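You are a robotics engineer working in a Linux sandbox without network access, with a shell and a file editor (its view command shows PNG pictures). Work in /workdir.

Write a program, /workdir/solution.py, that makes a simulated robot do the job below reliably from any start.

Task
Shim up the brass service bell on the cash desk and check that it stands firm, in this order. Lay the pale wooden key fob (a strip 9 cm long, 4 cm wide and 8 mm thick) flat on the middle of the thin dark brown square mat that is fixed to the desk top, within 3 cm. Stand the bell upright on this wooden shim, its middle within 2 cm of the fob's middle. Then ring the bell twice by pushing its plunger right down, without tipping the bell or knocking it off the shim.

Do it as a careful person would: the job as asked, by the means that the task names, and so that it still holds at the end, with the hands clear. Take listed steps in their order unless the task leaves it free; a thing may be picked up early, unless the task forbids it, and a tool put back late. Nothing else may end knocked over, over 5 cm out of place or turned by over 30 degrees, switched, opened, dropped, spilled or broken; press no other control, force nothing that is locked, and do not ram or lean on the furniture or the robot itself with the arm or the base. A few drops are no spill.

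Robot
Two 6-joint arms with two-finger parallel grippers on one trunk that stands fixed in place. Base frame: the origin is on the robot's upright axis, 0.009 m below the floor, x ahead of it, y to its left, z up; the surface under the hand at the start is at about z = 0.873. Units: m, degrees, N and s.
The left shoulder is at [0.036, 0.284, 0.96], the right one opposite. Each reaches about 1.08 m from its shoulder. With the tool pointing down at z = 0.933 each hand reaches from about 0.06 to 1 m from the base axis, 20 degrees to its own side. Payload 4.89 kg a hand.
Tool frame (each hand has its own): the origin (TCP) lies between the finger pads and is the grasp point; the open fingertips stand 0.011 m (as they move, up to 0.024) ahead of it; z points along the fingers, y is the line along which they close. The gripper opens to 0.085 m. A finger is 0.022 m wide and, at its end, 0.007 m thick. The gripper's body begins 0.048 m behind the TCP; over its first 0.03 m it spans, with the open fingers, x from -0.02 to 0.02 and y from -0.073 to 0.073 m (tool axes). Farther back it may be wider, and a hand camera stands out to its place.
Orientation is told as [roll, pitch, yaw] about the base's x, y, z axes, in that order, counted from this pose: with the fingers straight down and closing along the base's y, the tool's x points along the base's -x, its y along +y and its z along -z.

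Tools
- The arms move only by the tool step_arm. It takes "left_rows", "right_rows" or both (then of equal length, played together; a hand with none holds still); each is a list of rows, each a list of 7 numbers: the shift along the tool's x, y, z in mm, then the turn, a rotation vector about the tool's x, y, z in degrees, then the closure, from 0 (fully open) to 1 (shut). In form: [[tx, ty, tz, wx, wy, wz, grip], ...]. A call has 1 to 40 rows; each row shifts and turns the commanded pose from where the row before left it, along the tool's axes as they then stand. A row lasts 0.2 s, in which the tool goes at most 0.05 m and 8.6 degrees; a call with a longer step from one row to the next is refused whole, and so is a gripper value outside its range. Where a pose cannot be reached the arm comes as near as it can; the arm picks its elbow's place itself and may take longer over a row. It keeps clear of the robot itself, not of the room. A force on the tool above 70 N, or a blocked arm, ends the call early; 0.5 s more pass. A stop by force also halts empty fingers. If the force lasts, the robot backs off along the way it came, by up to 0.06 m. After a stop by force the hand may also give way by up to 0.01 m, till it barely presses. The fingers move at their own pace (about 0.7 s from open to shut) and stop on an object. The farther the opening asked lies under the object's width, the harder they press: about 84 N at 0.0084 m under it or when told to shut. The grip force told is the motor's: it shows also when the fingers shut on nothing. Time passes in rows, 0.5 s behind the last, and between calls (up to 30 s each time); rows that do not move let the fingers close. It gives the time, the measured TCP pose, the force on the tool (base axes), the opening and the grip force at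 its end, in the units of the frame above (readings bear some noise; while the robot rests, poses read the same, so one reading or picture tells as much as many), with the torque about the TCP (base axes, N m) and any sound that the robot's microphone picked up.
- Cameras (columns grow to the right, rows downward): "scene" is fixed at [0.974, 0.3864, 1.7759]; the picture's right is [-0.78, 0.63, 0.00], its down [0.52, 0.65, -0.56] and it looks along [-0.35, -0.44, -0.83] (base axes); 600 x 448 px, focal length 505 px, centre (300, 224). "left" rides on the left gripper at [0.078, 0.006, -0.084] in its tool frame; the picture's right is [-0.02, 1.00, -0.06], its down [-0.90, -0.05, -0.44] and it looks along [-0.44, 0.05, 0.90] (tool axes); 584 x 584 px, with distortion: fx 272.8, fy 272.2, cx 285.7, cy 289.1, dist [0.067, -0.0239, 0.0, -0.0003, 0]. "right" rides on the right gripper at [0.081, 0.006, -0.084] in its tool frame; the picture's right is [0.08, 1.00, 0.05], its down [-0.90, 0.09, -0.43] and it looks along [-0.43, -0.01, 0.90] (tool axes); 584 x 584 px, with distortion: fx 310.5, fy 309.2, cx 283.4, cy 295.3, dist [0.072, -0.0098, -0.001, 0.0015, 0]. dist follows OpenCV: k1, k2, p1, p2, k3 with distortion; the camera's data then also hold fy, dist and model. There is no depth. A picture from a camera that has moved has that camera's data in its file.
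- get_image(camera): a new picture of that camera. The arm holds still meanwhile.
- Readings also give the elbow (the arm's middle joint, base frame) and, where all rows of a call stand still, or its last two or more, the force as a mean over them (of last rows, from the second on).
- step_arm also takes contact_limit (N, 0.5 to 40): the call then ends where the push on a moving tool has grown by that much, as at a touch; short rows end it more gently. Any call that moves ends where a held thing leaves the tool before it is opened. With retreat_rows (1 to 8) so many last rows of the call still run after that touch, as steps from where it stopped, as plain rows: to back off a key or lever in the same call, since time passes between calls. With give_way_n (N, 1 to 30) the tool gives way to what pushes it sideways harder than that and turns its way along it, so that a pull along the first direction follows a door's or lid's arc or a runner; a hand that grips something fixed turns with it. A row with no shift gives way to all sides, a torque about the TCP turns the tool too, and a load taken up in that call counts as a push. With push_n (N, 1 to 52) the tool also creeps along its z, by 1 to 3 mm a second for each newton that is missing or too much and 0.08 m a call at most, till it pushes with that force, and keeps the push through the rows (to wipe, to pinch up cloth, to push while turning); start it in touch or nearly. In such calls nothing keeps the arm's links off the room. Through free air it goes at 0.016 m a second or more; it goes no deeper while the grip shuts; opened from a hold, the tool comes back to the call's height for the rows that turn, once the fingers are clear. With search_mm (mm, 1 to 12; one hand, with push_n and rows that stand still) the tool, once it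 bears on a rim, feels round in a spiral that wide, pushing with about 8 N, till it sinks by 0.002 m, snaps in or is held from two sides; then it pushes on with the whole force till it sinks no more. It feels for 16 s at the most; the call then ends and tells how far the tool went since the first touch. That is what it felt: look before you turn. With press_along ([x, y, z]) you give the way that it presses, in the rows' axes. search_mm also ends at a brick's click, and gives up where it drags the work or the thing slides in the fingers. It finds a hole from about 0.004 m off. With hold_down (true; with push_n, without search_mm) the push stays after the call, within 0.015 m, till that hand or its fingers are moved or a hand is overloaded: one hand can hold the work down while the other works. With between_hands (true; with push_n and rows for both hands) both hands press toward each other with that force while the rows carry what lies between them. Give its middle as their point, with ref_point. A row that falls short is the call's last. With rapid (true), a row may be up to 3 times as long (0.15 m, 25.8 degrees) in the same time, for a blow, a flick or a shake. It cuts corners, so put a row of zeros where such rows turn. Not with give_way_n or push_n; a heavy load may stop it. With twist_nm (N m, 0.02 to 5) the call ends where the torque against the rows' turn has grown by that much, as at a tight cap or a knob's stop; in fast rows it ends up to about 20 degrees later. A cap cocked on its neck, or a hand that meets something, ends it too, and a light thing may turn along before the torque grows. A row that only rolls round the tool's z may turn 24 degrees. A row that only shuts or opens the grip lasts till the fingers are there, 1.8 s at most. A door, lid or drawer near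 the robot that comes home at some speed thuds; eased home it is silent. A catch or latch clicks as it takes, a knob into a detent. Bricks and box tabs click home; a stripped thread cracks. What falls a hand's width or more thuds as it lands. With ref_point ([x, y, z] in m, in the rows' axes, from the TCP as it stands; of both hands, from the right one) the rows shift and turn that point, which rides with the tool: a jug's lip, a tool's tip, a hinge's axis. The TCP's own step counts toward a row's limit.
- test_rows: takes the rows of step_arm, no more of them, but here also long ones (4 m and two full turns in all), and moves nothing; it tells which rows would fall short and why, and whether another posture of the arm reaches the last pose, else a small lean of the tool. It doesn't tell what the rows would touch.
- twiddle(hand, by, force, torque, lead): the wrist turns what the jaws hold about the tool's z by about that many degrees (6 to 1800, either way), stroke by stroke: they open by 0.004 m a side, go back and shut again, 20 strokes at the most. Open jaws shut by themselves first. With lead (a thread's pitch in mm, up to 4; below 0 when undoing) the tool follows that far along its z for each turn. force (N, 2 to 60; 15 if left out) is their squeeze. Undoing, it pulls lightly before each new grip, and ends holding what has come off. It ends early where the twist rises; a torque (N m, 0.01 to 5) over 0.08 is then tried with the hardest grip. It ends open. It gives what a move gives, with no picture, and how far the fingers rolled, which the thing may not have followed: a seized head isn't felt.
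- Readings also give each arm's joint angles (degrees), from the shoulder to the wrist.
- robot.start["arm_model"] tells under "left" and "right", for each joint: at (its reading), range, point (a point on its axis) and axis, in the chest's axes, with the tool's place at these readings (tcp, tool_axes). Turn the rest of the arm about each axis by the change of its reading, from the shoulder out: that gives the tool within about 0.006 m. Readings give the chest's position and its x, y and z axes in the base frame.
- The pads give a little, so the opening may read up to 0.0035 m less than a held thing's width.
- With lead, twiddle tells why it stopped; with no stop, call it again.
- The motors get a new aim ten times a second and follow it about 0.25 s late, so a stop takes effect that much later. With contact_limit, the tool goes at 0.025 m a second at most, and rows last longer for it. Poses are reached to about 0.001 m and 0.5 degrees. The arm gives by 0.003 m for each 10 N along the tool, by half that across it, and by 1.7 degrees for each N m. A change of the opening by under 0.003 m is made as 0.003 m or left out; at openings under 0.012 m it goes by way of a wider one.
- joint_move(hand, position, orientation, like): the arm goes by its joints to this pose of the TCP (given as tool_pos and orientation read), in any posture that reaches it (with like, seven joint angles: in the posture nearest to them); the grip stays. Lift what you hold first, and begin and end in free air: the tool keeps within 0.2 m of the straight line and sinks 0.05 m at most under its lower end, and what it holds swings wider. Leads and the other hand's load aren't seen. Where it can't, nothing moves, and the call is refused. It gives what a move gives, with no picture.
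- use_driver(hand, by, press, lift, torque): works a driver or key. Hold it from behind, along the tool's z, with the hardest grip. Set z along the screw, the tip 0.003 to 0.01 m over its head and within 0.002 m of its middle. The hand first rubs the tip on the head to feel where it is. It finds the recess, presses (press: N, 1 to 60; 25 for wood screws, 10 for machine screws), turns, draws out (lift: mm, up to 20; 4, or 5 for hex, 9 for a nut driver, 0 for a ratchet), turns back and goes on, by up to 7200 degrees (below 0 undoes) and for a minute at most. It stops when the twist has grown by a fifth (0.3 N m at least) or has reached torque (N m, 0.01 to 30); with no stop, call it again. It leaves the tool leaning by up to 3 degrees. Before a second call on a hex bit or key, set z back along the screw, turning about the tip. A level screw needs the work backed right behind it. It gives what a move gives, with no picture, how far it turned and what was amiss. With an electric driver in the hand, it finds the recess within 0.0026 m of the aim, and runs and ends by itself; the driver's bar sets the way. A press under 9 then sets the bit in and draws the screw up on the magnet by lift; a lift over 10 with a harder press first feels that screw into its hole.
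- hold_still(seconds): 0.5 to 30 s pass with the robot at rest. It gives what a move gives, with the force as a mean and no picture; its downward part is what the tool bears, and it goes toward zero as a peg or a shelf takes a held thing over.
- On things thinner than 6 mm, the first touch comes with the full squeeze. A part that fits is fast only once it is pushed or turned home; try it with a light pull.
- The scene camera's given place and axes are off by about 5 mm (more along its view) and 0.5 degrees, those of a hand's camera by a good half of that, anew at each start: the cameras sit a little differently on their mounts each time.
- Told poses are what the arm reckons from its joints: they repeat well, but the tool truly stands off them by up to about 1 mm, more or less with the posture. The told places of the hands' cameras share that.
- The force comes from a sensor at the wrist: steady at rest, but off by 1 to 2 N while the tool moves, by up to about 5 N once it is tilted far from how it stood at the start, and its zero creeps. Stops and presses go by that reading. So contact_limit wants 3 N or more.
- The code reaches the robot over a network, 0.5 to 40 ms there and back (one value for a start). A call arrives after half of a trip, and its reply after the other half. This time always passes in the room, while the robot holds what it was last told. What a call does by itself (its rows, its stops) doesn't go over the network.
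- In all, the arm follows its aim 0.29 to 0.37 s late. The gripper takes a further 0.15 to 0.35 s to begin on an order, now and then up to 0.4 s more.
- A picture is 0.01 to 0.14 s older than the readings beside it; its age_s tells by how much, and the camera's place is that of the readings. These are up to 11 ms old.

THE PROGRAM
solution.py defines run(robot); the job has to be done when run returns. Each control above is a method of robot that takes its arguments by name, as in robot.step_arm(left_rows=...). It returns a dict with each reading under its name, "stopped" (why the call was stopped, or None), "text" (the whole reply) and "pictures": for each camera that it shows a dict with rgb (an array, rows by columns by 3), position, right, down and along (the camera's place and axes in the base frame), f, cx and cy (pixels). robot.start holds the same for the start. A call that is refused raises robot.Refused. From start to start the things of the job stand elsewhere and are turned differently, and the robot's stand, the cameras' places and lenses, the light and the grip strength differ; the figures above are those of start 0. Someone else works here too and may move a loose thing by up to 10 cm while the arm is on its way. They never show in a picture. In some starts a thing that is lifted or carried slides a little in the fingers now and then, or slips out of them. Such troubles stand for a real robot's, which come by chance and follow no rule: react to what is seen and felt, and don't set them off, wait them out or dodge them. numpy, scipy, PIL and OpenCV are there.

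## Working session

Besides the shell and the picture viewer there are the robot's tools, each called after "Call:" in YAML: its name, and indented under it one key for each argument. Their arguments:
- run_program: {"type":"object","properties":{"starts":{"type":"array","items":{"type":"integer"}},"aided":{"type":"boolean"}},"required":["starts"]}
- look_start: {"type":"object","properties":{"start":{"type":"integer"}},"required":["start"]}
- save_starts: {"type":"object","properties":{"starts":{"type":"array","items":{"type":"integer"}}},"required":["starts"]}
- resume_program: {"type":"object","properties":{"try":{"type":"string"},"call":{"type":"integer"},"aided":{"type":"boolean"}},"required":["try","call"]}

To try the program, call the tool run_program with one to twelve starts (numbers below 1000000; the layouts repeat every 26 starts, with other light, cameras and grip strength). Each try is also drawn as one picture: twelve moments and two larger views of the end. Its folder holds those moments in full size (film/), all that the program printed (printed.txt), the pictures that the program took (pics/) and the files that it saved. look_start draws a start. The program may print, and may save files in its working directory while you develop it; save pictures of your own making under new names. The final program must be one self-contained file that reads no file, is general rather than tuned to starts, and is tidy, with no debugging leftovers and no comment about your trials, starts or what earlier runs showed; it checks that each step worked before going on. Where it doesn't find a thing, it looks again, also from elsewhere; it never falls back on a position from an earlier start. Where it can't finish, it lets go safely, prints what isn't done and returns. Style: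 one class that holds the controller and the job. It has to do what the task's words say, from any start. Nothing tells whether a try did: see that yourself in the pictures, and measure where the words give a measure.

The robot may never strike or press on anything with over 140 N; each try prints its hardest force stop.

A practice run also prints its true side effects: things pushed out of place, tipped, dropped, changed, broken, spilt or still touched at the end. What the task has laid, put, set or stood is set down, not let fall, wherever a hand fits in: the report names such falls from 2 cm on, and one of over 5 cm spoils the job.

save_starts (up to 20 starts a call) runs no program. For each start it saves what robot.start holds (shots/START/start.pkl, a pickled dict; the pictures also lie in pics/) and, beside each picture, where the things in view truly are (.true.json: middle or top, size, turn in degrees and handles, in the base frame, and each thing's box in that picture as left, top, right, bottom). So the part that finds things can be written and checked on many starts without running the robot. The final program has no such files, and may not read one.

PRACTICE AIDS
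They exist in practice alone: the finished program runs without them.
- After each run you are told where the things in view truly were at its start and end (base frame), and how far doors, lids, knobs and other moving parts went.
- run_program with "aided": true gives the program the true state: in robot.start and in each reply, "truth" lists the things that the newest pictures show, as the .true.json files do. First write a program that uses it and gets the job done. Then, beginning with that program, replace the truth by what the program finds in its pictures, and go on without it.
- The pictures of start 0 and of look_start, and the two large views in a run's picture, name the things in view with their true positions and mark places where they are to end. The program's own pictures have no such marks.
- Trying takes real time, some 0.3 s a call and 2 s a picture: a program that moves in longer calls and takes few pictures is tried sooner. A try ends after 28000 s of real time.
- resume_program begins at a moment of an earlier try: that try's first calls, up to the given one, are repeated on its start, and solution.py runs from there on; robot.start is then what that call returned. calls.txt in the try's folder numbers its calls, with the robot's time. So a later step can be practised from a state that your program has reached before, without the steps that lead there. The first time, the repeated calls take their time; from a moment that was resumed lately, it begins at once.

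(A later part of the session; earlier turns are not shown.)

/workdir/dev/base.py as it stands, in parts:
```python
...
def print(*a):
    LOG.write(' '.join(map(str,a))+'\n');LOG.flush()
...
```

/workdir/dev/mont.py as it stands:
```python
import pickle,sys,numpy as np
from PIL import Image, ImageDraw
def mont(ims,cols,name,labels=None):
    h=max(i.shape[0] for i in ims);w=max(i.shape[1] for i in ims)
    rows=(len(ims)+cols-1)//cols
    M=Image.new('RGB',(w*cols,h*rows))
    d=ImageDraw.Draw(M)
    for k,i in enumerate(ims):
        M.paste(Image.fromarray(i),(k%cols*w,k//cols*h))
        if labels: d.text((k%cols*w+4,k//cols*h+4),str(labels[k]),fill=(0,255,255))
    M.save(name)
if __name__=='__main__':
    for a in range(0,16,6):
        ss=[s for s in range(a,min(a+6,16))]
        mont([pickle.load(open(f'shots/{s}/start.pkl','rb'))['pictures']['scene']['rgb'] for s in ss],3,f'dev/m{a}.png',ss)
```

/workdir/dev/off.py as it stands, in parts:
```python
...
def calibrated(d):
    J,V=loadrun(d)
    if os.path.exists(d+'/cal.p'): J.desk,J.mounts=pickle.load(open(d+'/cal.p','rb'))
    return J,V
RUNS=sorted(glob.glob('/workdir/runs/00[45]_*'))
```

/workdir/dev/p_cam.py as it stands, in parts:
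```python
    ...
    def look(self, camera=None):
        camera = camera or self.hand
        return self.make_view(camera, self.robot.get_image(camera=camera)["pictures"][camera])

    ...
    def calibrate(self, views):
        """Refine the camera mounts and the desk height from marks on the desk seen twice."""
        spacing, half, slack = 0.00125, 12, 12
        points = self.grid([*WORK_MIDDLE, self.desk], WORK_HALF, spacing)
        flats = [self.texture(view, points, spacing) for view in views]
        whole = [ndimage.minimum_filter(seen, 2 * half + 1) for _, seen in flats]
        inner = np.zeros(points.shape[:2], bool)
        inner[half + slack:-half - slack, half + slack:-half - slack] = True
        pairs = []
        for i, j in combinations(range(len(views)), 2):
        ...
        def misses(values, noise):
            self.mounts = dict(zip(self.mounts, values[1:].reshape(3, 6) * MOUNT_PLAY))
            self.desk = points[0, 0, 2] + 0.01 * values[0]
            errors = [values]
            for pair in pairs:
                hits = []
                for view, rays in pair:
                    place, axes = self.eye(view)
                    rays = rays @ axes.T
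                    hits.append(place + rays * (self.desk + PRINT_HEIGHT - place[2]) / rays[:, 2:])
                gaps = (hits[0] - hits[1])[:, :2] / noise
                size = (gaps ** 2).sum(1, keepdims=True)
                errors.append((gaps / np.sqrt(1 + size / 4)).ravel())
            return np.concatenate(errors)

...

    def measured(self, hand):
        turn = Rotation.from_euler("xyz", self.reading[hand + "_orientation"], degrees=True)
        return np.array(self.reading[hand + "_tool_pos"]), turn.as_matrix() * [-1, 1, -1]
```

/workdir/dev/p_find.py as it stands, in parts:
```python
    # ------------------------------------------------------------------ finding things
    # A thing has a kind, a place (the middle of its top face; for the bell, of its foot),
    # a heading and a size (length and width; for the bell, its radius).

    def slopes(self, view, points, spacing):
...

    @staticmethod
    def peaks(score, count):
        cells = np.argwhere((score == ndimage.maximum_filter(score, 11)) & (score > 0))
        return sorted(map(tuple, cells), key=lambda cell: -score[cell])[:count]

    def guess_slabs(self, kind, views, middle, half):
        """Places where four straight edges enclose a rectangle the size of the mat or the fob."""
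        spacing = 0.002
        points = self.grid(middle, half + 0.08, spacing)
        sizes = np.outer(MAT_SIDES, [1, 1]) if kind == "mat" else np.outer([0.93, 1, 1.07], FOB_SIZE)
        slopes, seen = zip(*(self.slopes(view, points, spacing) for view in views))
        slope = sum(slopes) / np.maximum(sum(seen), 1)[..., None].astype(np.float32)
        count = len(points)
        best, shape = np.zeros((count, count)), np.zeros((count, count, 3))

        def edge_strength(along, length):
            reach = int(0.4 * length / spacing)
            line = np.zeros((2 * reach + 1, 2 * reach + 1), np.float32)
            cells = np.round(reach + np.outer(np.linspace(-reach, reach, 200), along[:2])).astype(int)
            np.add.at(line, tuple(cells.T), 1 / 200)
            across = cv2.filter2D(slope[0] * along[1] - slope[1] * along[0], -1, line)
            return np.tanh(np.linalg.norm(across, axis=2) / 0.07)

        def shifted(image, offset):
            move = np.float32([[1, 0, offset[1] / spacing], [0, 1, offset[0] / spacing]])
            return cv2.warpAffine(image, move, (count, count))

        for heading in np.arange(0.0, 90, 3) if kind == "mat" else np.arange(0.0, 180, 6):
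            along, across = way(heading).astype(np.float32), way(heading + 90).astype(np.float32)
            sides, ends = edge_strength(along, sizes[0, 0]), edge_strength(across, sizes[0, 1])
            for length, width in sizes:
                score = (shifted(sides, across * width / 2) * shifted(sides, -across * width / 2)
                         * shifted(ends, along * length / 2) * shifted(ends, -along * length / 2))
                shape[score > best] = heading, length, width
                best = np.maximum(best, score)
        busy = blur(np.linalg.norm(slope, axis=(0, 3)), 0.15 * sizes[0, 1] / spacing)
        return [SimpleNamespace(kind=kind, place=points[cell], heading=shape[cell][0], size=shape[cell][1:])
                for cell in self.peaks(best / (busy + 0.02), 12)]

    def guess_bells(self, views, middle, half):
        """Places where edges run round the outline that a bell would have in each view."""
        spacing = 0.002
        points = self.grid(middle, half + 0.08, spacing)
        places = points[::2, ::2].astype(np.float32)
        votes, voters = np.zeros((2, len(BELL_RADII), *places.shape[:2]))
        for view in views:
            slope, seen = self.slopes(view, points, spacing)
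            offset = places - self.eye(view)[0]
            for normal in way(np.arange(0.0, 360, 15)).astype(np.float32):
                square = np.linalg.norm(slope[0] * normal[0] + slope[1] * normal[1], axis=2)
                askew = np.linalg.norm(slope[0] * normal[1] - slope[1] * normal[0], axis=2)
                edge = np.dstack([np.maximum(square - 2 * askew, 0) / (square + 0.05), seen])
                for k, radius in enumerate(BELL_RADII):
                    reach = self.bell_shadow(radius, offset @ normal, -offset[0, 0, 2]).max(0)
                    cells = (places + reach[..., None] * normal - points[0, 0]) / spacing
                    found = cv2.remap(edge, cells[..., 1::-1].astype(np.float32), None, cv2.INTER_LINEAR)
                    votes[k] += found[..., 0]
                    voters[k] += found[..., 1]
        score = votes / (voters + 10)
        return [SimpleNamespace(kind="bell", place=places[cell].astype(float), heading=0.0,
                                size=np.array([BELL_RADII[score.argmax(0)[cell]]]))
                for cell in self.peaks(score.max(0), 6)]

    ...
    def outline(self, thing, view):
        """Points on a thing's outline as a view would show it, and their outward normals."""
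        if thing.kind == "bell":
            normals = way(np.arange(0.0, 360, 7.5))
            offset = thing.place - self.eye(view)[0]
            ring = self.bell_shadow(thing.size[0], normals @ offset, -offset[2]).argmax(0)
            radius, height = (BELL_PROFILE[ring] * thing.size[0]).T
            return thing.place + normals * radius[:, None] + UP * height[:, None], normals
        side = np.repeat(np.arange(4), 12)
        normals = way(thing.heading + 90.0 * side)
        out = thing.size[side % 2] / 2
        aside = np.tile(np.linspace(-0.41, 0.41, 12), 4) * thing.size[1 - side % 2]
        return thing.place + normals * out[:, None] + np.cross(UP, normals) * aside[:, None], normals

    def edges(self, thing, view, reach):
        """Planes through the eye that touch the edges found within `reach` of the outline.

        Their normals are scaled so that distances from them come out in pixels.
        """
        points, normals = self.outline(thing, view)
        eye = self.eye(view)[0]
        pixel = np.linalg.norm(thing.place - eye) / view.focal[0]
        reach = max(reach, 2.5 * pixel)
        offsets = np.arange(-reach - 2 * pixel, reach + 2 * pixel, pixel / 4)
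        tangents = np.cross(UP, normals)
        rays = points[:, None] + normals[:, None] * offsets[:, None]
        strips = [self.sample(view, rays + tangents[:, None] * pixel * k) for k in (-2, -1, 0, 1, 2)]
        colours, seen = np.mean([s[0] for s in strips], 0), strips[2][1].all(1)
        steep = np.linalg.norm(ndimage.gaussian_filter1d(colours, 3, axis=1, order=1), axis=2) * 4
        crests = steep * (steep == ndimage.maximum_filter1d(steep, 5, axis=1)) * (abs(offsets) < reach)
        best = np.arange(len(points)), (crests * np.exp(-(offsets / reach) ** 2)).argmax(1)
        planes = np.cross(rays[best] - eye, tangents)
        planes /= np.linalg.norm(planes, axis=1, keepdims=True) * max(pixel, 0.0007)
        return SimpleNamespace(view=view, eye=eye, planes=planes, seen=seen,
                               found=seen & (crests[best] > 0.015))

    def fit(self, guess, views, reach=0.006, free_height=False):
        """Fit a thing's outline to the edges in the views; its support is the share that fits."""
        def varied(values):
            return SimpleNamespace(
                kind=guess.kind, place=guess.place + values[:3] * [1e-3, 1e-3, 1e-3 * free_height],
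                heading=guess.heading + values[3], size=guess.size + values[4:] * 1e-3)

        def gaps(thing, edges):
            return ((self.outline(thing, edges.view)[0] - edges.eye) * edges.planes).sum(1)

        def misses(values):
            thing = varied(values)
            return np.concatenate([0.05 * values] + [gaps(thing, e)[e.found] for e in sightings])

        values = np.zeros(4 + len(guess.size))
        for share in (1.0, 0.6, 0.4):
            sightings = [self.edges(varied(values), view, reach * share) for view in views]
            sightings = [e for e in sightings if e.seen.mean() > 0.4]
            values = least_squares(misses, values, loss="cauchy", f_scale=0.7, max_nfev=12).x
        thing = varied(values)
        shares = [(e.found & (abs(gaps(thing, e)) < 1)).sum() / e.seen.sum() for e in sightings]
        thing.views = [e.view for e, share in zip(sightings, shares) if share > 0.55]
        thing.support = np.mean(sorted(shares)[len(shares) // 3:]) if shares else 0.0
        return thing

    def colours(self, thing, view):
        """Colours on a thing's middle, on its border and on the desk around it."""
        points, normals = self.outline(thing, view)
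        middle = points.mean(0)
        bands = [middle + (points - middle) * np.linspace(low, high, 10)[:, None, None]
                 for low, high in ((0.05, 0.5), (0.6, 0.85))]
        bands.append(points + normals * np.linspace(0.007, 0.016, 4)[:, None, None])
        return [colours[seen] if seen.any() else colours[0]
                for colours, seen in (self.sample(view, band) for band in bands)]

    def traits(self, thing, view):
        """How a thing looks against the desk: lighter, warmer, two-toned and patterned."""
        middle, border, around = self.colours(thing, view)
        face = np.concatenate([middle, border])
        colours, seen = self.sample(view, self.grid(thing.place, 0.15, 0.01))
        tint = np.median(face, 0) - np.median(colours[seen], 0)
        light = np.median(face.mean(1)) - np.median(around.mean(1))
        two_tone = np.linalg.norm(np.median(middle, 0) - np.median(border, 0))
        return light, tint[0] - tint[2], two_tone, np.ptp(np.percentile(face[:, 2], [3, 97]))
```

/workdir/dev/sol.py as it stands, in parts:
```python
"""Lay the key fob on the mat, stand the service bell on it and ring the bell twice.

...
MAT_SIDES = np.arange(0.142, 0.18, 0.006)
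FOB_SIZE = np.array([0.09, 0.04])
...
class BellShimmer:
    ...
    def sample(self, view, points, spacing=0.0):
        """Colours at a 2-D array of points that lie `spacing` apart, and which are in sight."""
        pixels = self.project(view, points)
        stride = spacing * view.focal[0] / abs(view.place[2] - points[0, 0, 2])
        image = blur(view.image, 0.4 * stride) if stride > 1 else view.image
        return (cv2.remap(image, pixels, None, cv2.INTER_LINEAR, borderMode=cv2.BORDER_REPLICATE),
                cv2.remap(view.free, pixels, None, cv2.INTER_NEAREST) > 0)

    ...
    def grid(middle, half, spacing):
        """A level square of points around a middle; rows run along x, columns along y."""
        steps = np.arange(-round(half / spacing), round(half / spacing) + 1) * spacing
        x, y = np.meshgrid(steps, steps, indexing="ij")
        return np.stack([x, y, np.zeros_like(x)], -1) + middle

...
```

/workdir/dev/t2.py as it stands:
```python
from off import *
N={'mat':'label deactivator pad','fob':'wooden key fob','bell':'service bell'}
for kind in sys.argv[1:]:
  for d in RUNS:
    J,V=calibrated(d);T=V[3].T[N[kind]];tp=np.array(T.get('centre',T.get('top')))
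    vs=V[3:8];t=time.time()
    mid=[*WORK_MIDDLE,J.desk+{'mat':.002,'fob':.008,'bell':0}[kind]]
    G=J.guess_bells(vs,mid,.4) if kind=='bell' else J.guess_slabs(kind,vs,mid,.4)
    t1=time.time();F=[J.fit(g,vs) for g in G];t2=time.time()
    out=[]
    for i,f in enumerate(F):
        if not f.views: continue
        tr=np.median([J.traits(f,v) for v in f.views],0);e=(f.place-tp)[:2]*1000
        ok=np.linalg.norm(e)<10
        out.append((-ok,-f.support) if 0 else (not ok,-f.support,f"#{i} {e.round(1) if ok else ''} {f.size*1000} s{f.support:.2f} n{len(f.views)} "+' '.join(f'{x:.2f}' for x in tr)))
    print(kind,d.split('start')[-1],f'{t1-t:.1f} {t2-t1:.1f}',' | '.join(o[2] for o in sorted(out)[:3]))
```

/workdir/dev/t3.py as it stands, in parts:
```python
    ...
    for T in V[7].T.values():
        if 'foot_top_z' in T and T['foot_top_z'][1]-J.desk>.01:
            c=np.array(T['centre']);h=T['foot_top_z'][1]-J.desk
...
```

View /workdir/dev/show.png

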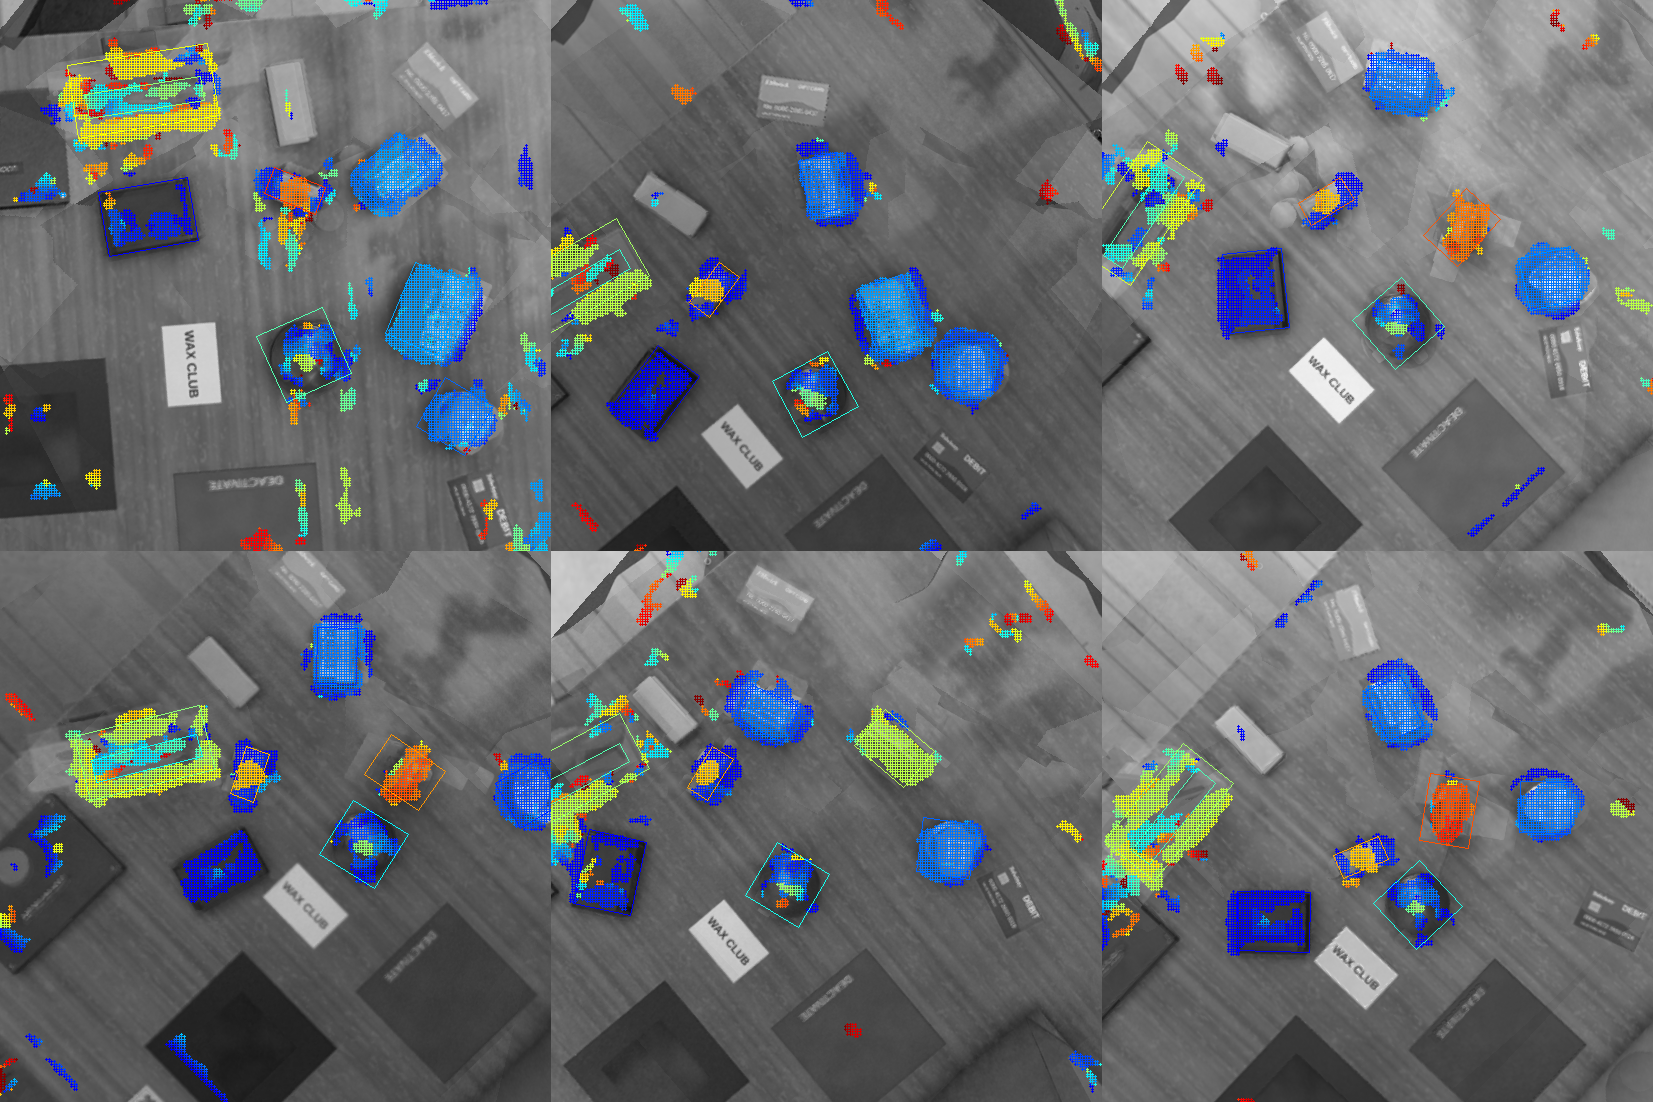

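```bash
cd /workdir/dev; cat > p_head.py <<'E'
"""Lay the key fob on the mat, stand the service bell on it and ring the bell twice.

The mat lies beyond the reach of a hand that points straight down, so the hand
works leaning outward with its camera on top. A pose is [x, y, z, heading, lean]:
the TCP, the compass direction in which the fingers lean, and by how much.
Lengths are in metres, angles in degrees and forces in newtons.
"""
from itertools import combinations, product
from types import SimpleNamespace

import cv2
import numpy as np
from scipy import ndimage
from scipy.optimize import least_squares
from scipy.spatial.transform import Rotation

UP = np.array([0.0, 0.0, 1.0])
SIDE = {"left": 1, "right": -1}
JAW_OPEN = 0.085
FINGER_HALF_WIDTH = 0.011
ARM_GIVE = np.array([0.00015, 0.00015, 0.0003])  # per newton, along the tool's axes
ROLL_LIMIT = 171.0
TRAVEL_HEIGHT = 0.14

WORK_MIDDLE, WORK_HALF = (0.76, 0.0), 0.46  # the square before the robot that is searched
MAP_SPACING = 0.003
# The left hand's x, y, heading and lean for waiting and for looking; mirrored for the right.
PARK = (0.32, 0.6, -150.0, 0.0)
LOOKOUTS = ((0.58, 0.3, -95.0, 30.0), (0.5, 0.1, -55.0, 30.0), (0.72, 0.12, -30.0, 45.0))
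# How far the scene, left and right cameras may sit off their told poses (metres and radians).
MOUNT_PLAY = np.outer([1.0, 0.6, 0.6], [0.005, 0.005, 0.008, 0.009, 0.009, 0.009])
PRINT_HEIGHT = 0.001  # most marks on the desk are on cards and labels

MAT_THICKNESS = 0.002
FOB_THICKNESS = 0.008
SLAB_SIZES = {"mat": np.outer(np.arange(0.142, 0.18, 0.006), [1, 1]),
              "fob": np.outer([0.92, 0.99, 1.06], [0.09, 0.04])}
LEVEL = {"mat": MAT_THICKNESS, "fob": FOB_THICKNESS, "bell": 0.0}
BELL_RADII = (0.0365, 0.0395, 0.0425)
# The bell in units of its radius: (radius, height) along its profile, and its plunger's top.
BELL_PROFILE = np.array([(1.0, 0.0), (1.0, 0.13), (0.94, 0.33), (0.87, 0.52), (0.76, 0.71),
                         (0.62, 0.86), (0.45, 0.98), (0.22, 1.07)])
PLUNGER_TOP = 1.36
PLUNGER_TRAVEL = 0.003

FOB_TOLERANCE = 0.022
BELL_TOLERANCE = 0.011
RING_FORCE, RING_FORCE_LIMIT = 12.0, 52.0
RINGS = 2
MAX_MISHAPS = 10


def way(heading):
    """Level unit vector(s) of a heading."""
    angle = np.radians(heading)
    return np.stack([np.cos(angle), np.sin(angle), np.zeros_like(angle)], -1)


def apart(a, b):
    """Level distance between two places."""
    return np.hypot(a[0] - b[0], a[1] - b[1])


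def moved(pose, shift):
    return np.r_[pose[:3] + shift, pose[3:]]


def tool_axes(heading, lean):
    """The tool's x, y and z axes as columns."""
    cos, sin = np.cos(np.radians(lean)), np.sin(np.radians(lean))
    ahead = way(heading)
    return np.stack([cos * ahead + sin * UP, way(heading - 90.0), sin * ahead - cos * UP], 1)


def fingertip(width):
    """How far the fingertips stand ahead of the TCP; they swing forward as they shut."""
    return np.sqrt(0.06 ** 2 - (width / 2 - 0.005) ** 2) - 0.0356


def tip_pose(point, heading, lean, width):
    """The pose that puts the lowest edge of the leaning fingertips at a point."""
    tip = tool_axes(heading, lean) @ [-FINGER_HALF_WIDTH, 0.0, fingertip(width)]
    return np.r_[point - tip, heading, lean]


def hand_boxes(width):
    """Boxes (low corner, high corner) in tool axes that enclose fingers, links and body."""
    jaw, tip = width / 2, fingertip(width)
    half = [(0.011, jaw, jaw + 0.009, tip - 0.02, tip),
            (0.011, jaw, jaw + 0.016, tip - 0.045, tip - 0.02),
            (0.015, max(jaw - 0.004, 0.0), jaw + 0.031, tip - 0.07, tip - 0.045),
            (0.02, 0.0, 0.073, -0.1, -0.058),
            (0.038, 0.0, 0.045, -0.16, -0.078)]
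    boxes = [((-x, y0, z0), (x, y1, z1)) for x, y0, y1, z0, z1 in half]
    boxes += [((-x, -y1, z0), (x, -y0, z1)) for x, y0, y1, z0, z1 in half]
    return np.array(boxes)


def hand_points(width):
    """Points in tool axes that fill the hand."""
    return np.concatenate([
        list(product(*(np.linspace(a, b, int((b - a) / 0.014) + 2) for a, b in zip(low, high))))
        for low, high in hand_boxes(width)])


def blur(image, sigma):
    return cv2.GaussianBlur(image, (0, 0), sigma)


class BellShimmer:
    """Sees the desk, drives the arms and does the job. A step that fails raises RuntimeError."""

    def __init__(self, robot):
        self.robot = robot
        self.reading = robot.start
        self.arms = {hand: self.measure_arm(hand) for hand in SIDE}
        self.arm = self.arms["left"]  # the one at work
        self.lookout_height = min(arm.pose[2] for arm in self.arms.values())
        self.mounts = {camera: np.zeros(6) for camera in ("scene", "left", "right")}
        self.desk = None
        self.desk_felt = False
        self.overview = []
        self.clutter = None
        self.things = {}
        self.held = None
        self.bad_grips = []
        self.fob_laid = self.bell_stood = False
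        self.rings = self.dumb_strokes = 0
E
python3 - <<'E'
s=open('p_cam.py').read()
s=s[:s.index("\n    def measured")]
s=s.replace("camera = camera or self.hand","camera = camera or self.arm.hand")
s=s.replace("+ 0.01 * values[0]","+ (0.0 if self.desk_felt else 0.01 * values[0])")
s=s.replace('"""Refine the camera mounts and the desk height from marks on the desk seen twice."""','"""Refine the camera mounts, and an unfelt desk height, from marks that are seen twice."""')
open('p_cam.py','w').write(s)

s=open('p_find.py').read()
s=s.replace("""        sizes = np.outer(MAT_SIDES, [1, 1]) if kind == "mat" else np.outer([0.93, 1, 1.07], FOB_SIZE)
""","        sizes = SLAB_SIZES[kind]\n")
s=s.replace("""    # A thing has a kind, a place (the middle of its top face; for the bell, of its foot),
    # a heading and a size (length and width; for the bell, its radius).
""",'''
    @staticmethod
    def make_thing(kind, place, heading, size, slant=(0.0, 0.0)):
        """A slab by the middle of its top, length and width; the bell by its foot and radius."""
        return SimpleNamespace(kind=kind, place=np.array(place, float), heading=heading,
                               size=np.array(size, float), slant=np.array(slant, float))
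''')
s=s.replace("SimpleNamespace(kind=kind, place=points[cell], heading=shape[cell][0], size=shape[cell][1:])","self.make_thing(kind, points[cell], shape[cell][0], shape[cell][1:])")
s=s.replace("""SimpleNamespace(kind="bell", place=places[cell].astype(float), heading=0.0,
                                size=np.array([BELL_RADII[score.argmax(0)[cell]]]))""","""self.make_thing("bell", places[cell], 0.0, [BELL_RADII[score.argmax(0)[cell]]])""")
s=s.replace("""        return thing.place + normals * out[:, None] + np.cross(UP, normals) * aside[:, None], normals
""","""        offsets = normals * out[:, None] + np.cross(UP, normals) * aside[:, None]
        offsets[:, 2] = offsets[:, :2] @ thing.slant
        return thing.place + offsets, normals
""")
s=s.replace("""            return SimpleNamespace(
                kind=guess.kind, place=guess.place + values[:3] * [1e-3, 1e-3, 1e-3 * free_height],
                heading=guess.heading + values[3], size=guess.size + values[4:] * 1e-3)
""","""            return self.make_thing(
                guess.kind, guess.place + values[:3] * [1e-3, 1e-3, 2e-3 * free_height],
                guess.heading + values[3], guess.size + values[6:] * 1e-3,
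                guess.slant + values[4:6] * 0.01 * free_height)
""").replace("np.zeros(4 + len","np.zeros(6 + len")
s+='''
    def is_likely(self, thing):
        """Whether a fitted outline has the size and the looks of its kind."""
        if not thing.views or thing.support < 0.6:
            return False
        light, warmth, two_tone, pattern = np.median([self.traits(thing, v) for v in thing.views], 0)
        if thing.kind == "bell":
            return 0.034 < thing.size[0] < 0.046 and warmth > -0.3 and light < 0.25 and pattern > 0.9
        length, width = thing.size
        if thing.kind == "mat":
            return (0.135 < length < 0.185 and abs(length - width) < 0.008 and thing.support > 0.8
                    and light < 0.02 and two_tone < 0.08)
        return (0.075 < length < 0.104 and 0.031 < width < 0.047 and light > -0.1
                and abs(warmth) < 0.5 and two_tone < 0.12 and pattern < 0.33)

    def find(self, kind, views, middle=WORK_MIDDLE, half=WORK_HALF, rests=(0.0,)):
        """The best match near a place, resting at one of these heights over the desk, or None."""
        for rest in rests:
            level = [*middle[:2], self.desk + LEVEL[kind] + rest]
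            guesses = (self.guess_bells(views, level, half) if kind == "bell"
                       else self.guess_slabs(kind, views, level, half))
            fits = [self.fit(guess, views, free_height=len(rests) > 1) for guess in guesses]
            likely = [thing for thing in fits if self.is_likely(thing)]
            if likely:
                return max(likely, key=lambda thing: thing.support * (len(thing.views) + 1))
        return None

    def confirm(self, thing, view):
        """The thing as one view shows it at or close by its known place, or None."""
        seen = self.fit(thing, [view], reach=0.005)
        if seen.support > 0.75 and abs(seen.size - thing.size).max() < 0.004 and self.is_likely(seen):
            return seen
        rest = thing.place[2] - self.desk - LEVEL[thing.kind]
        return self.find(thing.kind, [view], thing.place, 0.03, [rest])
'''
open('p_find.py','w').write(s)
E
cat > t4.py <<'E'
from off import *
N={'mat':'label deactivator pad','fob':'wooden key fob','bell':'service bell'}
for kind in ['fob','bell']:
  for d in RUNS:
    J,V=calibrated(d);th=J.find(kind,V[3:8]);out=[]
    if '005' in d: ids=[10] if kind=='fob' else [8,9]
    elif 'start7' in d: ids=[8,9,15,16] if kind=='fob' else [15,16,17]
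    else: ids=[8] if kind=='fob' else [15,16,17,18]
    for i in ids:
        v=V[i];T=v.T[N[kind]];g=J.make_thing(kind,[*(np.array(T['centre'][:2])+.0015),T['foot_top_z'][kind=='fob']],T['yaw'],th.size)
        f=J.fit(g,[v],reach=.005);c=J.confirm(g,v)
        out.append(f"{i}:{(f.place-T['centre'])[:2]*1000}{(f.size-th.size)*1000} s{f.support:.2f} "+' '.join(f'{x:.2f}' for x in J.traits(f,v))+(' OK' if c else ' NONE'))
    print(kind,d.split('start')[-1],' | '.join(out))
E
cat > p_move.py <<'E'

    # ------------------------------------------------------------------ arms

    def measured(self, hand):
        """The TCP's place and the tool's axes as last read."""
        turn = Rotation.from_euler("xyz", self.reading[hand + "_orientation"], degrees=True)
        return np.array(self.reading[hand + "_tool_pos"]), turn.as_matrix() * [-1, 1, -1]

    def sensed(self, name):
        return np.array(self.reading[f"{self.arm.hand}_{name}"])

    def measure_arm(self, hand):
        """An arm's dimensions, and the pose and opening that it is told to keep."""
        model = self.reading["arm_model"][hand]
        points, turns = np.array(model["point"]), np.array(model["axis"])
        place, axes = self.measured(hand)
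        heading = self.reading[hand + "_orientation"][2] - 180.0 * SIDE[hand]
        return SimpleNamespace(
            hand=hand, side=SIDE[hand], shoulder=points[0] + self.reading["chest position"],
            length=sum(np.linalg.norm(np.cross(points[b] - points[a], turns[1]))
                       for a, b in ((1, 3), (3, 4))),
            offset=abs((points[5] - points[0]) @ turns[1]),
            link=abs((points[6] - points[5]) @ turns[5]),
            tool=abs((model["tcp"] - points[5]) @ turns[6]),
            pose=np.r_[place, heading, 0.0], axes=axes, opening=JAW_OPEN)

    @staticmethod
    def posture(arm, pose):
        """How much further the arm could stretch in a pose, and its wrist's roll there."""
        axes = tool_axes(*pose[3:])
        wrist = pose[:3] - arm.tool * axes[:, 2] - arm.shoulder
        skew = np.arcsin(min(arm.offset / np.hypot(*wrist[:2]), 1.0))
        bearing = np.degrees(np.arctan2(wrist[1], wrist[0]) + arm.side * skew)
        across = way(bearing + 90.0)
        link = np.cross(axes[:, 2], across)
        link /= np.linalg.norm(link)
        spare = arm.length - np.linalg.norm(wrist - arm.link * link + arm.side * arm.offset * across)
        turn = np.degrees(np.arctan2(link @ axes[:, 1], link @ axes[:, 0]))
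        turn += 360 * np.round((pose[3] - bearing - turn) / 360)
        return spare, 180 + arm.side * turn

    def reaches(self, arm, pose):
        """Whether an arm can take a pose and rise a little from it."""
        spare, roll = self.posture(arm, moved(pose, 0.025 * UP))
        return spare > 0.008 and abs(roll) < ROLL_LIMIT

    def drawn_in(self, pose):
        """A pose, moved toward the shoulder if the arm is too short for it."""
        inward = (self.arm.shoulder - pose[:3]) * [1, 1, 0] / apart(self.arm.shoulder, pose)
        for _ in range(5):
            pose = moved(pose, inward * max(0.004 - self.posture(self.arm, pose)[0], 0.0))
        return pose

    def move(self, *goals, pace=0.04, rest=0, **options):
        """Go through poses in straight lines. Returns whether the robot stopped on the way."""
        arm, path = self.arm, [self.arm.pose]
        for goal in goals:
            change = goal - path[-1]
            count = max(np.linalg.norm(change[:3]) / pace, np.linalg.norm(change[3:]) / 6, 1)
            path += map(self.drawn_in, np.linspace(path[-1], goal, int(np.ceil(count)) + 1)[1:])
        rows, closure = [], float(1 - arm.opening / JAW_OPEN)
        for before, pose in zip(path, path[1:]):
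            turn = Rotation.from_matrix(arm.axes.T @ tool_axes(*pose[3:])).as_rotvec(degrees=True)
            shift = pose[:3] - before[:3]
            parts = int(max(np.linalg.norm(shift) / 0.048, np.linalg.norm(turn) / 8)) + 1
            for _ in range(parts):
                rows.append((np.r_[shift @ arm.axes * 1000, turn] / parts).tolist() + [closure])
                arm.axes = arm.axes @ Rotation.from_rotvec(turn / parts, degrees=True).as_matrix()
        arm.pose = path[-1]
        rows += [[0.0] * 6 + [closure]] * rest
        for first in range(0, len(rows), 40):
            self.reading = self.robot.step_arm(**{arm.hand + "_rows": rows[first:first + 40]}, **options)
            short = "out of reach" in self.reading["text"]
            if short or self.reading["stopped"]:
                self.adopt_pose()
                self.check_hold()
                if short:
                    raise RuntimeError("the arm fell short of a pose")
                if "contact_limit" not in options:
                    raise RuntimeError("the arm was " + self.reading["stopped"])
                return True
        self.check_hold()
        return False

    def adopt_pose(self):
        """Go on from where the hand is rather than from where it was sent."""
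        place, axes = self.measured(self.arm.hand)
        heading = np.degrees(np.arctan2(axes[0, 1], -axes[1, 1]))
        base, *_, roll = self.sensed("joint angles")
        heading += 360 * np.round((self.arm.side * (roll - base - 180) - heading) / 360)
        lean = np.degrees(np.arctan2(axes[2, 0], -axes[2, 2]))
        self.arm.pose, self.arm.axes = np.r_[place, heading, lean], axes

    def shift(self, offset, **options):
        return self.move(moved(self.arm.pose, offset), **options)

    def set_jaws(self, opening):
        if opening != self.arm.opening:
            self.arm.opening = opening
            self.move(rest=2)

    def check_hold(self):
        """Notice when the held thing has left the fingers; it then lies about under them."""
        if self.held and (self.sensed("width") < self.held.width * 0.6 or self.sensed("finger_force") < 4):
            thing, self.held = self.things[self.held.kind], None
            thing.place[:2] = self.arm.pose[:2]
            raise RuntimeError(f"the {thing.kind} slipped out of the fingers")

    def aloft(self, pose, height=TRAVEL_HEIGHT):
        return moved(pose, UP * (self.desk + height - pose[2]))

    def rise(self):
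        if self.arm.pose[2] < self.desk + TRAVEL_HEIGHT - 0.002:
            self.move(self.aloft(self.arm.pose), pace=0.02)

    def travel(self, goal, pace=0.04):
        """Go over the things on the desk to a pose aloft, more upright during a wide turn."""
        self.rise()
        vias = []
        if abs(goal[3] - self.arm.pose[3]) > 170:
            middle = (self.arm.pose + goal)[:3] / 2
            middle[0] = min(middle[0], WORK_MIDDLE[0] - 0.1)
            vias = [np.r_[middle, pose[3], min(pose[4], 15.0)] for pose in (self.arm.pose, goal)]
        self.move(*vias, goal, pace=pace, rest=1)

    def go_to_post(self, post):
        x, y, heading, lean = post
        self.move(np.array([x, y * self.arm.side, self.lookout_height, heading * self.arm.side, lean]), rest=1)

    def park(self):
        """Take the working arm out of the other's way."""
        if abs(self.arm.pose[3]) < 60:
            self.go_to_post(LOOKOUTS[0])
        self.go_to_post(PARK)

    def use(self, arm):
        if arm is not self.arm:
            self.park()
            self.arm = arm
            self.go_to_post(LOOKOUTS[0])

    def tour(self):
        """Pictures of the whole desk from the working hand."""
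        views = []
        for post in LOOKOUTS:
            self.go_to_post(post)
            views.append(self.look())
        return views
E
python3 t4.py
```

```text
fob 13 8:[-0.3  0.4][ 0.3 -0.2] s1.00 0.41 0.18 0.02 0.17 OK
fob 7 8:[-0.9  0.4][-2.8 -0.2] s1.00 0.44 0.19 0.00 0.24 OK | 9:[-0.2  0.7][-2.2  0.4] s0.96 0.32 0.29 0.07 0.42 OK | 15:[-1.4  0.4][-1.9  0.5] s1.00 0.59 0.01 0.01 0.11 OK | 16:[-1.6  0.4][-1.5 -0. ] s0.92 0.61 -0.00 0.01 0.12 OK
fob 1 10:[0.4 0.3][0.7 0.5] s1.00 0.34 0.04 0.01 0.19 OK
fob 10 10:[-0.2  0.3][0.8 1. ] s1.00 0.42 0.03 0.00 0.21 OK
fob 12 10:[-1.3 -0.1][0.8 0.4] s0.96 0.50 -0.07 0.01 0.29 OK
fob 14 10:[ 0.5 -0.1][0.3 0.6] s0.98 0.37 -0.06 0.02 0.25 OK
fob 15 10:[-1.   0.4][1.4 0.7] s0.98 0.33 -0.09 0.02 0.27 OK
fob 3 10:[-0.2  0.4][0.2 0. ] s1.00 0.51 0.01 0.01 0.22 OK
fob 5 10:[-0.8 -0.1][0.3 0.6] s0.96 0.43 0.18 0.01 0.20 OK
fob 6 10:[-0.7  0.1][0.6 0.6] s1.00 0.45 0.03 0.01 0.22 OKTraceback (most recent call last):
  File "/workdir/dev/t4.py", line 10, in <module>
    v=V[i];T=v.T[N[kind]];g=J.make_thing(kind,[*(np.array(T['centre'][:2])+.0015),T['foot_top_z'][kind=='fob']],T['yaw'],th.size)
                                                                                                                         ^^^^^^^
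AttributeError: 'NoneType' object has no attribute 'size'
```

```bash
cd /workdir/dev; cat > t5.py <<'E'
from off import *
J,V=calibrated(RUNS[-1]);vs=V[3:8];tp=np.array(V[3].T['wooden key fob']['centre'])
for g in J.guess_slabs('fob',vs,[*WORK_MIDDLE,J.desk+.008],WORK_HALF)[:6]:
    f=J.fit(g,vs);print((g.place-tp)*1000,g.heading,g.size*1000,'->',(f.place-tp)*1000,f.size*1000,round(f.support,2),len(f.views),np.median([J.traits(f,v) for v in f.views],0)*100 if f.views else '')
g=J.grid([*tp[:2],J.desk+.008],.08,.0006)
mont([((np.exp(c)-12)*(.5+.5*s[...,None])).clip(0,255).astype(np.uint8) for c,s in (J.sample(v,g) for v in vs)],5,'show.png')
E
python3 t5.py
```

```text
[-359.  133.    6.] 120.0 [95.4 42.4] -> [-356.4  133.6    6. ] [99.5 41.5] 0.52 1 [-140.    55.1    1.5  213.6]
[-351.  -19.    6.] 120.0 [95.4 42.4] -> [-349.8  -22.8    6. ] [102.3  42.4] 0.65 1 [-133.2   61.2    3.2  251. ]
[-359.  103.    6.] 60.0 [95.4 42.4] -> [-356.6  102.2    6. ] [97.1 43.1] 0.41 1 [-143.    55.2    4.7  216.2]
[-355.  -59.    6.] 126.0 [82.8 36.8] -> [-356.5  -57.5    6. ] [83.2 37. ] 0.67 1 [-100.7   64.3    2.2  165.6]
[-353.  659.    6.] 114.0 [89.1 39.6] -> [-352.8  659.1    6. ] [95.3 45. ] 0.65 1 [-161.   -12.9    4.4  113.5]
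[-359.  151.    6.] 126.0 [89.1 39.6] -> [-355.4  151.     6. ] [88.9 43.1] 0.52 1 [-141.4   54.1    5.1  213.5]
```

View /workdir/dev/show.png

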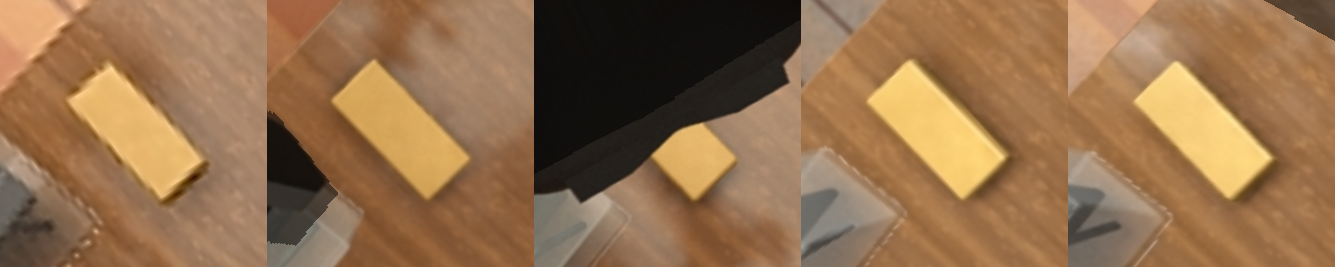

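```bash
cd /workdir/dev; python3 - <<'E'
s=open('p_find.py').read()
s=s.replace("np.maximum(sum(seen), 1)[..., None]","np.maximum(sum(seen), 0.6 * len(views))[..., None]")
s=s.replace("""        def edge_strength(along, length):
""","""        def edge_strength(along, length):
            \"\"\"Edges with the slab to their left and to their right; the likelier shading counts more.\"\"\"
""")
s=s.replace("""            across = cv2.filter2D(slope[0] * along[1] - slope[1] * along[0], -1, line)
            return np.tanh(np.linalg.norm(across, axis=2) / 0.07)
""","""            leftward = cv2.filter2D(slope[1] * along[0] - slope[0] * along[1], -1, line)
            strength = np.tanh(np.linalg.norm(leftward, axis=2) / 0.07)
            shading = np.tanh(leftward[..., 0] / 0.02) * (0.4 if kind == "fob" else -0.4)
            return strength * (1 + shading), strength * (1 - shading)
""")
s=s.replace("""                score = (shifted(sides, across * width / 2) * shifted(sides, -across * width / 2)
                         * shifted(ends, along * length / 2) * shifted(ends, -along * length / 2))
""","""                score = (shifted(sides[0], -across * width / 2) * shifted(sides[1], across * width / 2)
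                         * shifted(ends[0], along * length / 2) * shifted(ends[1], -along * length / 2))
""").replace("busy + 0.02), 12)","busy + 0.02), 16)")
a=s.index("    def colours(self");b=s.index("    def is_likely")
s=s[:a]+'''    def traits(self, thing, view):
        """How much lighter and warmer than the desk a thing looks, how two-toned and patterned."""
        points, normals = self.outline(thing, view)
        middle = points.mean(0)
        rings = middle + (points - middle) * np.linspace(0.04, 0.85, 20)[:, None, None]
        outside = points + normals * np.linspace(0.007, 0.016, 4)[:, None, None]
        face, core, border, around, desk = (
            np.median(colours[seen] if seen.any() else colours[0], 0)
            for colours, seen in (self.sample(view, part) for part in (
                rings, rings[:11], rings[13:], outside, self.grid(thing.place, 0.15, 0.01))))
        colours, seen = self.sample(view, rings)
        ripple = abs(colours[4:] - 2 * colours[2:-2] + colours[:-4]).mean(2) * (seen[4:] & seen[:-4])
        return ((face - around).mean(), (face - desk) @ [1, 0, -1],
                np.linalg.norm(core - border), np.percentile(ripple, 96))

'''+s[b:]
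open('p_find.py','w').write(s)
E
sed -i 's/mid,.4)/mid,.46)/g; s/sorted(out)\[:3\]/sorted(out)[:2]/' t2.py; python3 t2.py fob bell | cut -d' ' -f1,2,5-;python3 t2.py mat | cut -d' ' -f2,5 | tr '\n' ' '
```

```text
fob 13 #4  [89.8 38.3] s0.96 n2 -0.06 -1.39 0.08 0.52 | #1  [81.2 38.7] s0.90 n1 -1.05 0.28 0.06 0.59
fob 7 #1  [80.1 39.7] s0.65 n4 -0.07 -1.15 0.09 0.55 | #11  [99.1 40.3] s0.65 n1 -1.07 0.47 0.02 0.79
fob 1 #13  [86.4 33.2] s0.83 n2 -0.03 -0.03 0.03 0.12 | #7  [87.1 34. ] s0.83 n2 -0.32 -0.06 0.04 0.11
fob 10 #11 [0.2 0.3] [91.3 39.6] s1.00 n3 0.33 0.11 0.01 0.03 | #6  [77.3 39.2] s0.94 n1 -1.32 0.51 0.03 0.20
fob 12 #5  [91.6 44.7] s0.75 n1 -1.19 0.38 0.03 0.11 | #2  [93.5 44.9] s0.69 n1 -1.48 0.17 0.00 0.24
fob 14 #1  [82.5 42.1] s0.82 n3 0.02 -1.40 0.03 0.40 | #4  [92.5 41.5] s0.71 n1 -1.40 -0.08 0.03 0.49
fob 15 #13 [0.1 3.1] [92.  37.6] s1.00 n3 0.47 -0.07 0.00 0.04 | #11  [80.9 37.5] s0.82 n2 0.07 -1.31 0.16 0.27
fob 3 #10  [82.4 30.2] s0.77 n2 -1.10 0.32 0.90 0.54 | #14  [82.3 38.3] s0.76 n3 -0.10 0.05 0.06 0.18
fob 5 #15  [75.1 42.2] s0.75 n3 -0.35 -0.59 0.05 0.12 | #13  [81.3 38.8] s0.72 n3 0.47 -0.43 0.82 0.49
fob 6 #6  [93.7 42.4] s0.73 n1 -1.39 0.37 0.08 0.50 | #4  [84.1 35.4] s0.68 n3 0.03 -1.32 0.12 0.34
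fob 8 #9  [78.9 37.7] s0.86 n3 -0.13 -1.36 0.11 0.38 | #3  [88.4 40.6] s0.75 n1 -1.34 0.47 0.04 0.85
bell 13 #0 [0.5 0.5] [42.6] s0.95 n5 -0.06 0.05 0.89 0.37 | #5  [38.] s0.81 n1 -0.06 -0.22 0.02 0.09
bell 7 #0 [-0.2 -0. ] [37.5] s0.91 n5 0.13 -0.02 1.48 0.38 | #2  [41.9] s0.80 n2 0.30 -0.64 0.36 0.42
bell 1 #0 [ 1.  -0.4] [40.9] s0.95 n5 -0.13 0.15 1.42 0.57 | #1  [38.9] s0.73 n4 0.61 -0.49 0.71 0.80
bell 10 #0 [-0.1  0.5] [40.9] s0.92 n5 -0.06 0.08 0.60 0.44 | #1  [39.4] s0.86 n4 0.58 -0.56 0.59 0.91
bell 12 #0 [-0.5  0.3] [38.4] s0.95 n5 0.05 0.08 1.37 0.40 | #3  [38.6] s0.61 n3 0.14 -0.59 0.46 0.71
bell 14 #0 [1.3 0.3] [38.7] s0.96 n5 -0.09 0.02 1.15 0.40 | #2  [36.2] s0.73 n2 0.33 -0.73 0.20 0.42
bell 15 #0 [-1.3  0.1] [38.] s0.90 n5 -0.10 0.05 1.19 0.36 | #1  [35.5] s0.79 n2 0.58 -0.57 0.67 0.91
bell 3 #0 [0.3 1.1] [36.8] s0.90 n5 -0.03 -0.01 1.35 0.38 | #5  [37.7] s0.80 n2 0.31 -0.68 0.29 0.54
bell 5 #0 [0.7 0.5] [38.1] s0.93 n5 -0.12 0.21 1.27 0.43 | #5  [39.9] s0.81 n3 0.35 -0.62 0.30 0.45
bell 6 #0 [ 1.1 -0.6] [37.4] s0.94 n5 -0.21 0.19 1.03 0.33 | #2  [41.3] s0.73 n1 -0.53 0.02 1.15 0.40
bell 8 #0 [-1.5  0.5] [37.4] s0.91 n5 -0.03 0.10 1.52 0.43 | #4  [38.] s0.79 n3 0.32 -0.62 0.32 0.45
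13 #5 7 #3 1 #2 10 #14 12 #1 14 #3 15 #2 3 #10 5 #11 6 #12 8 #0 
```

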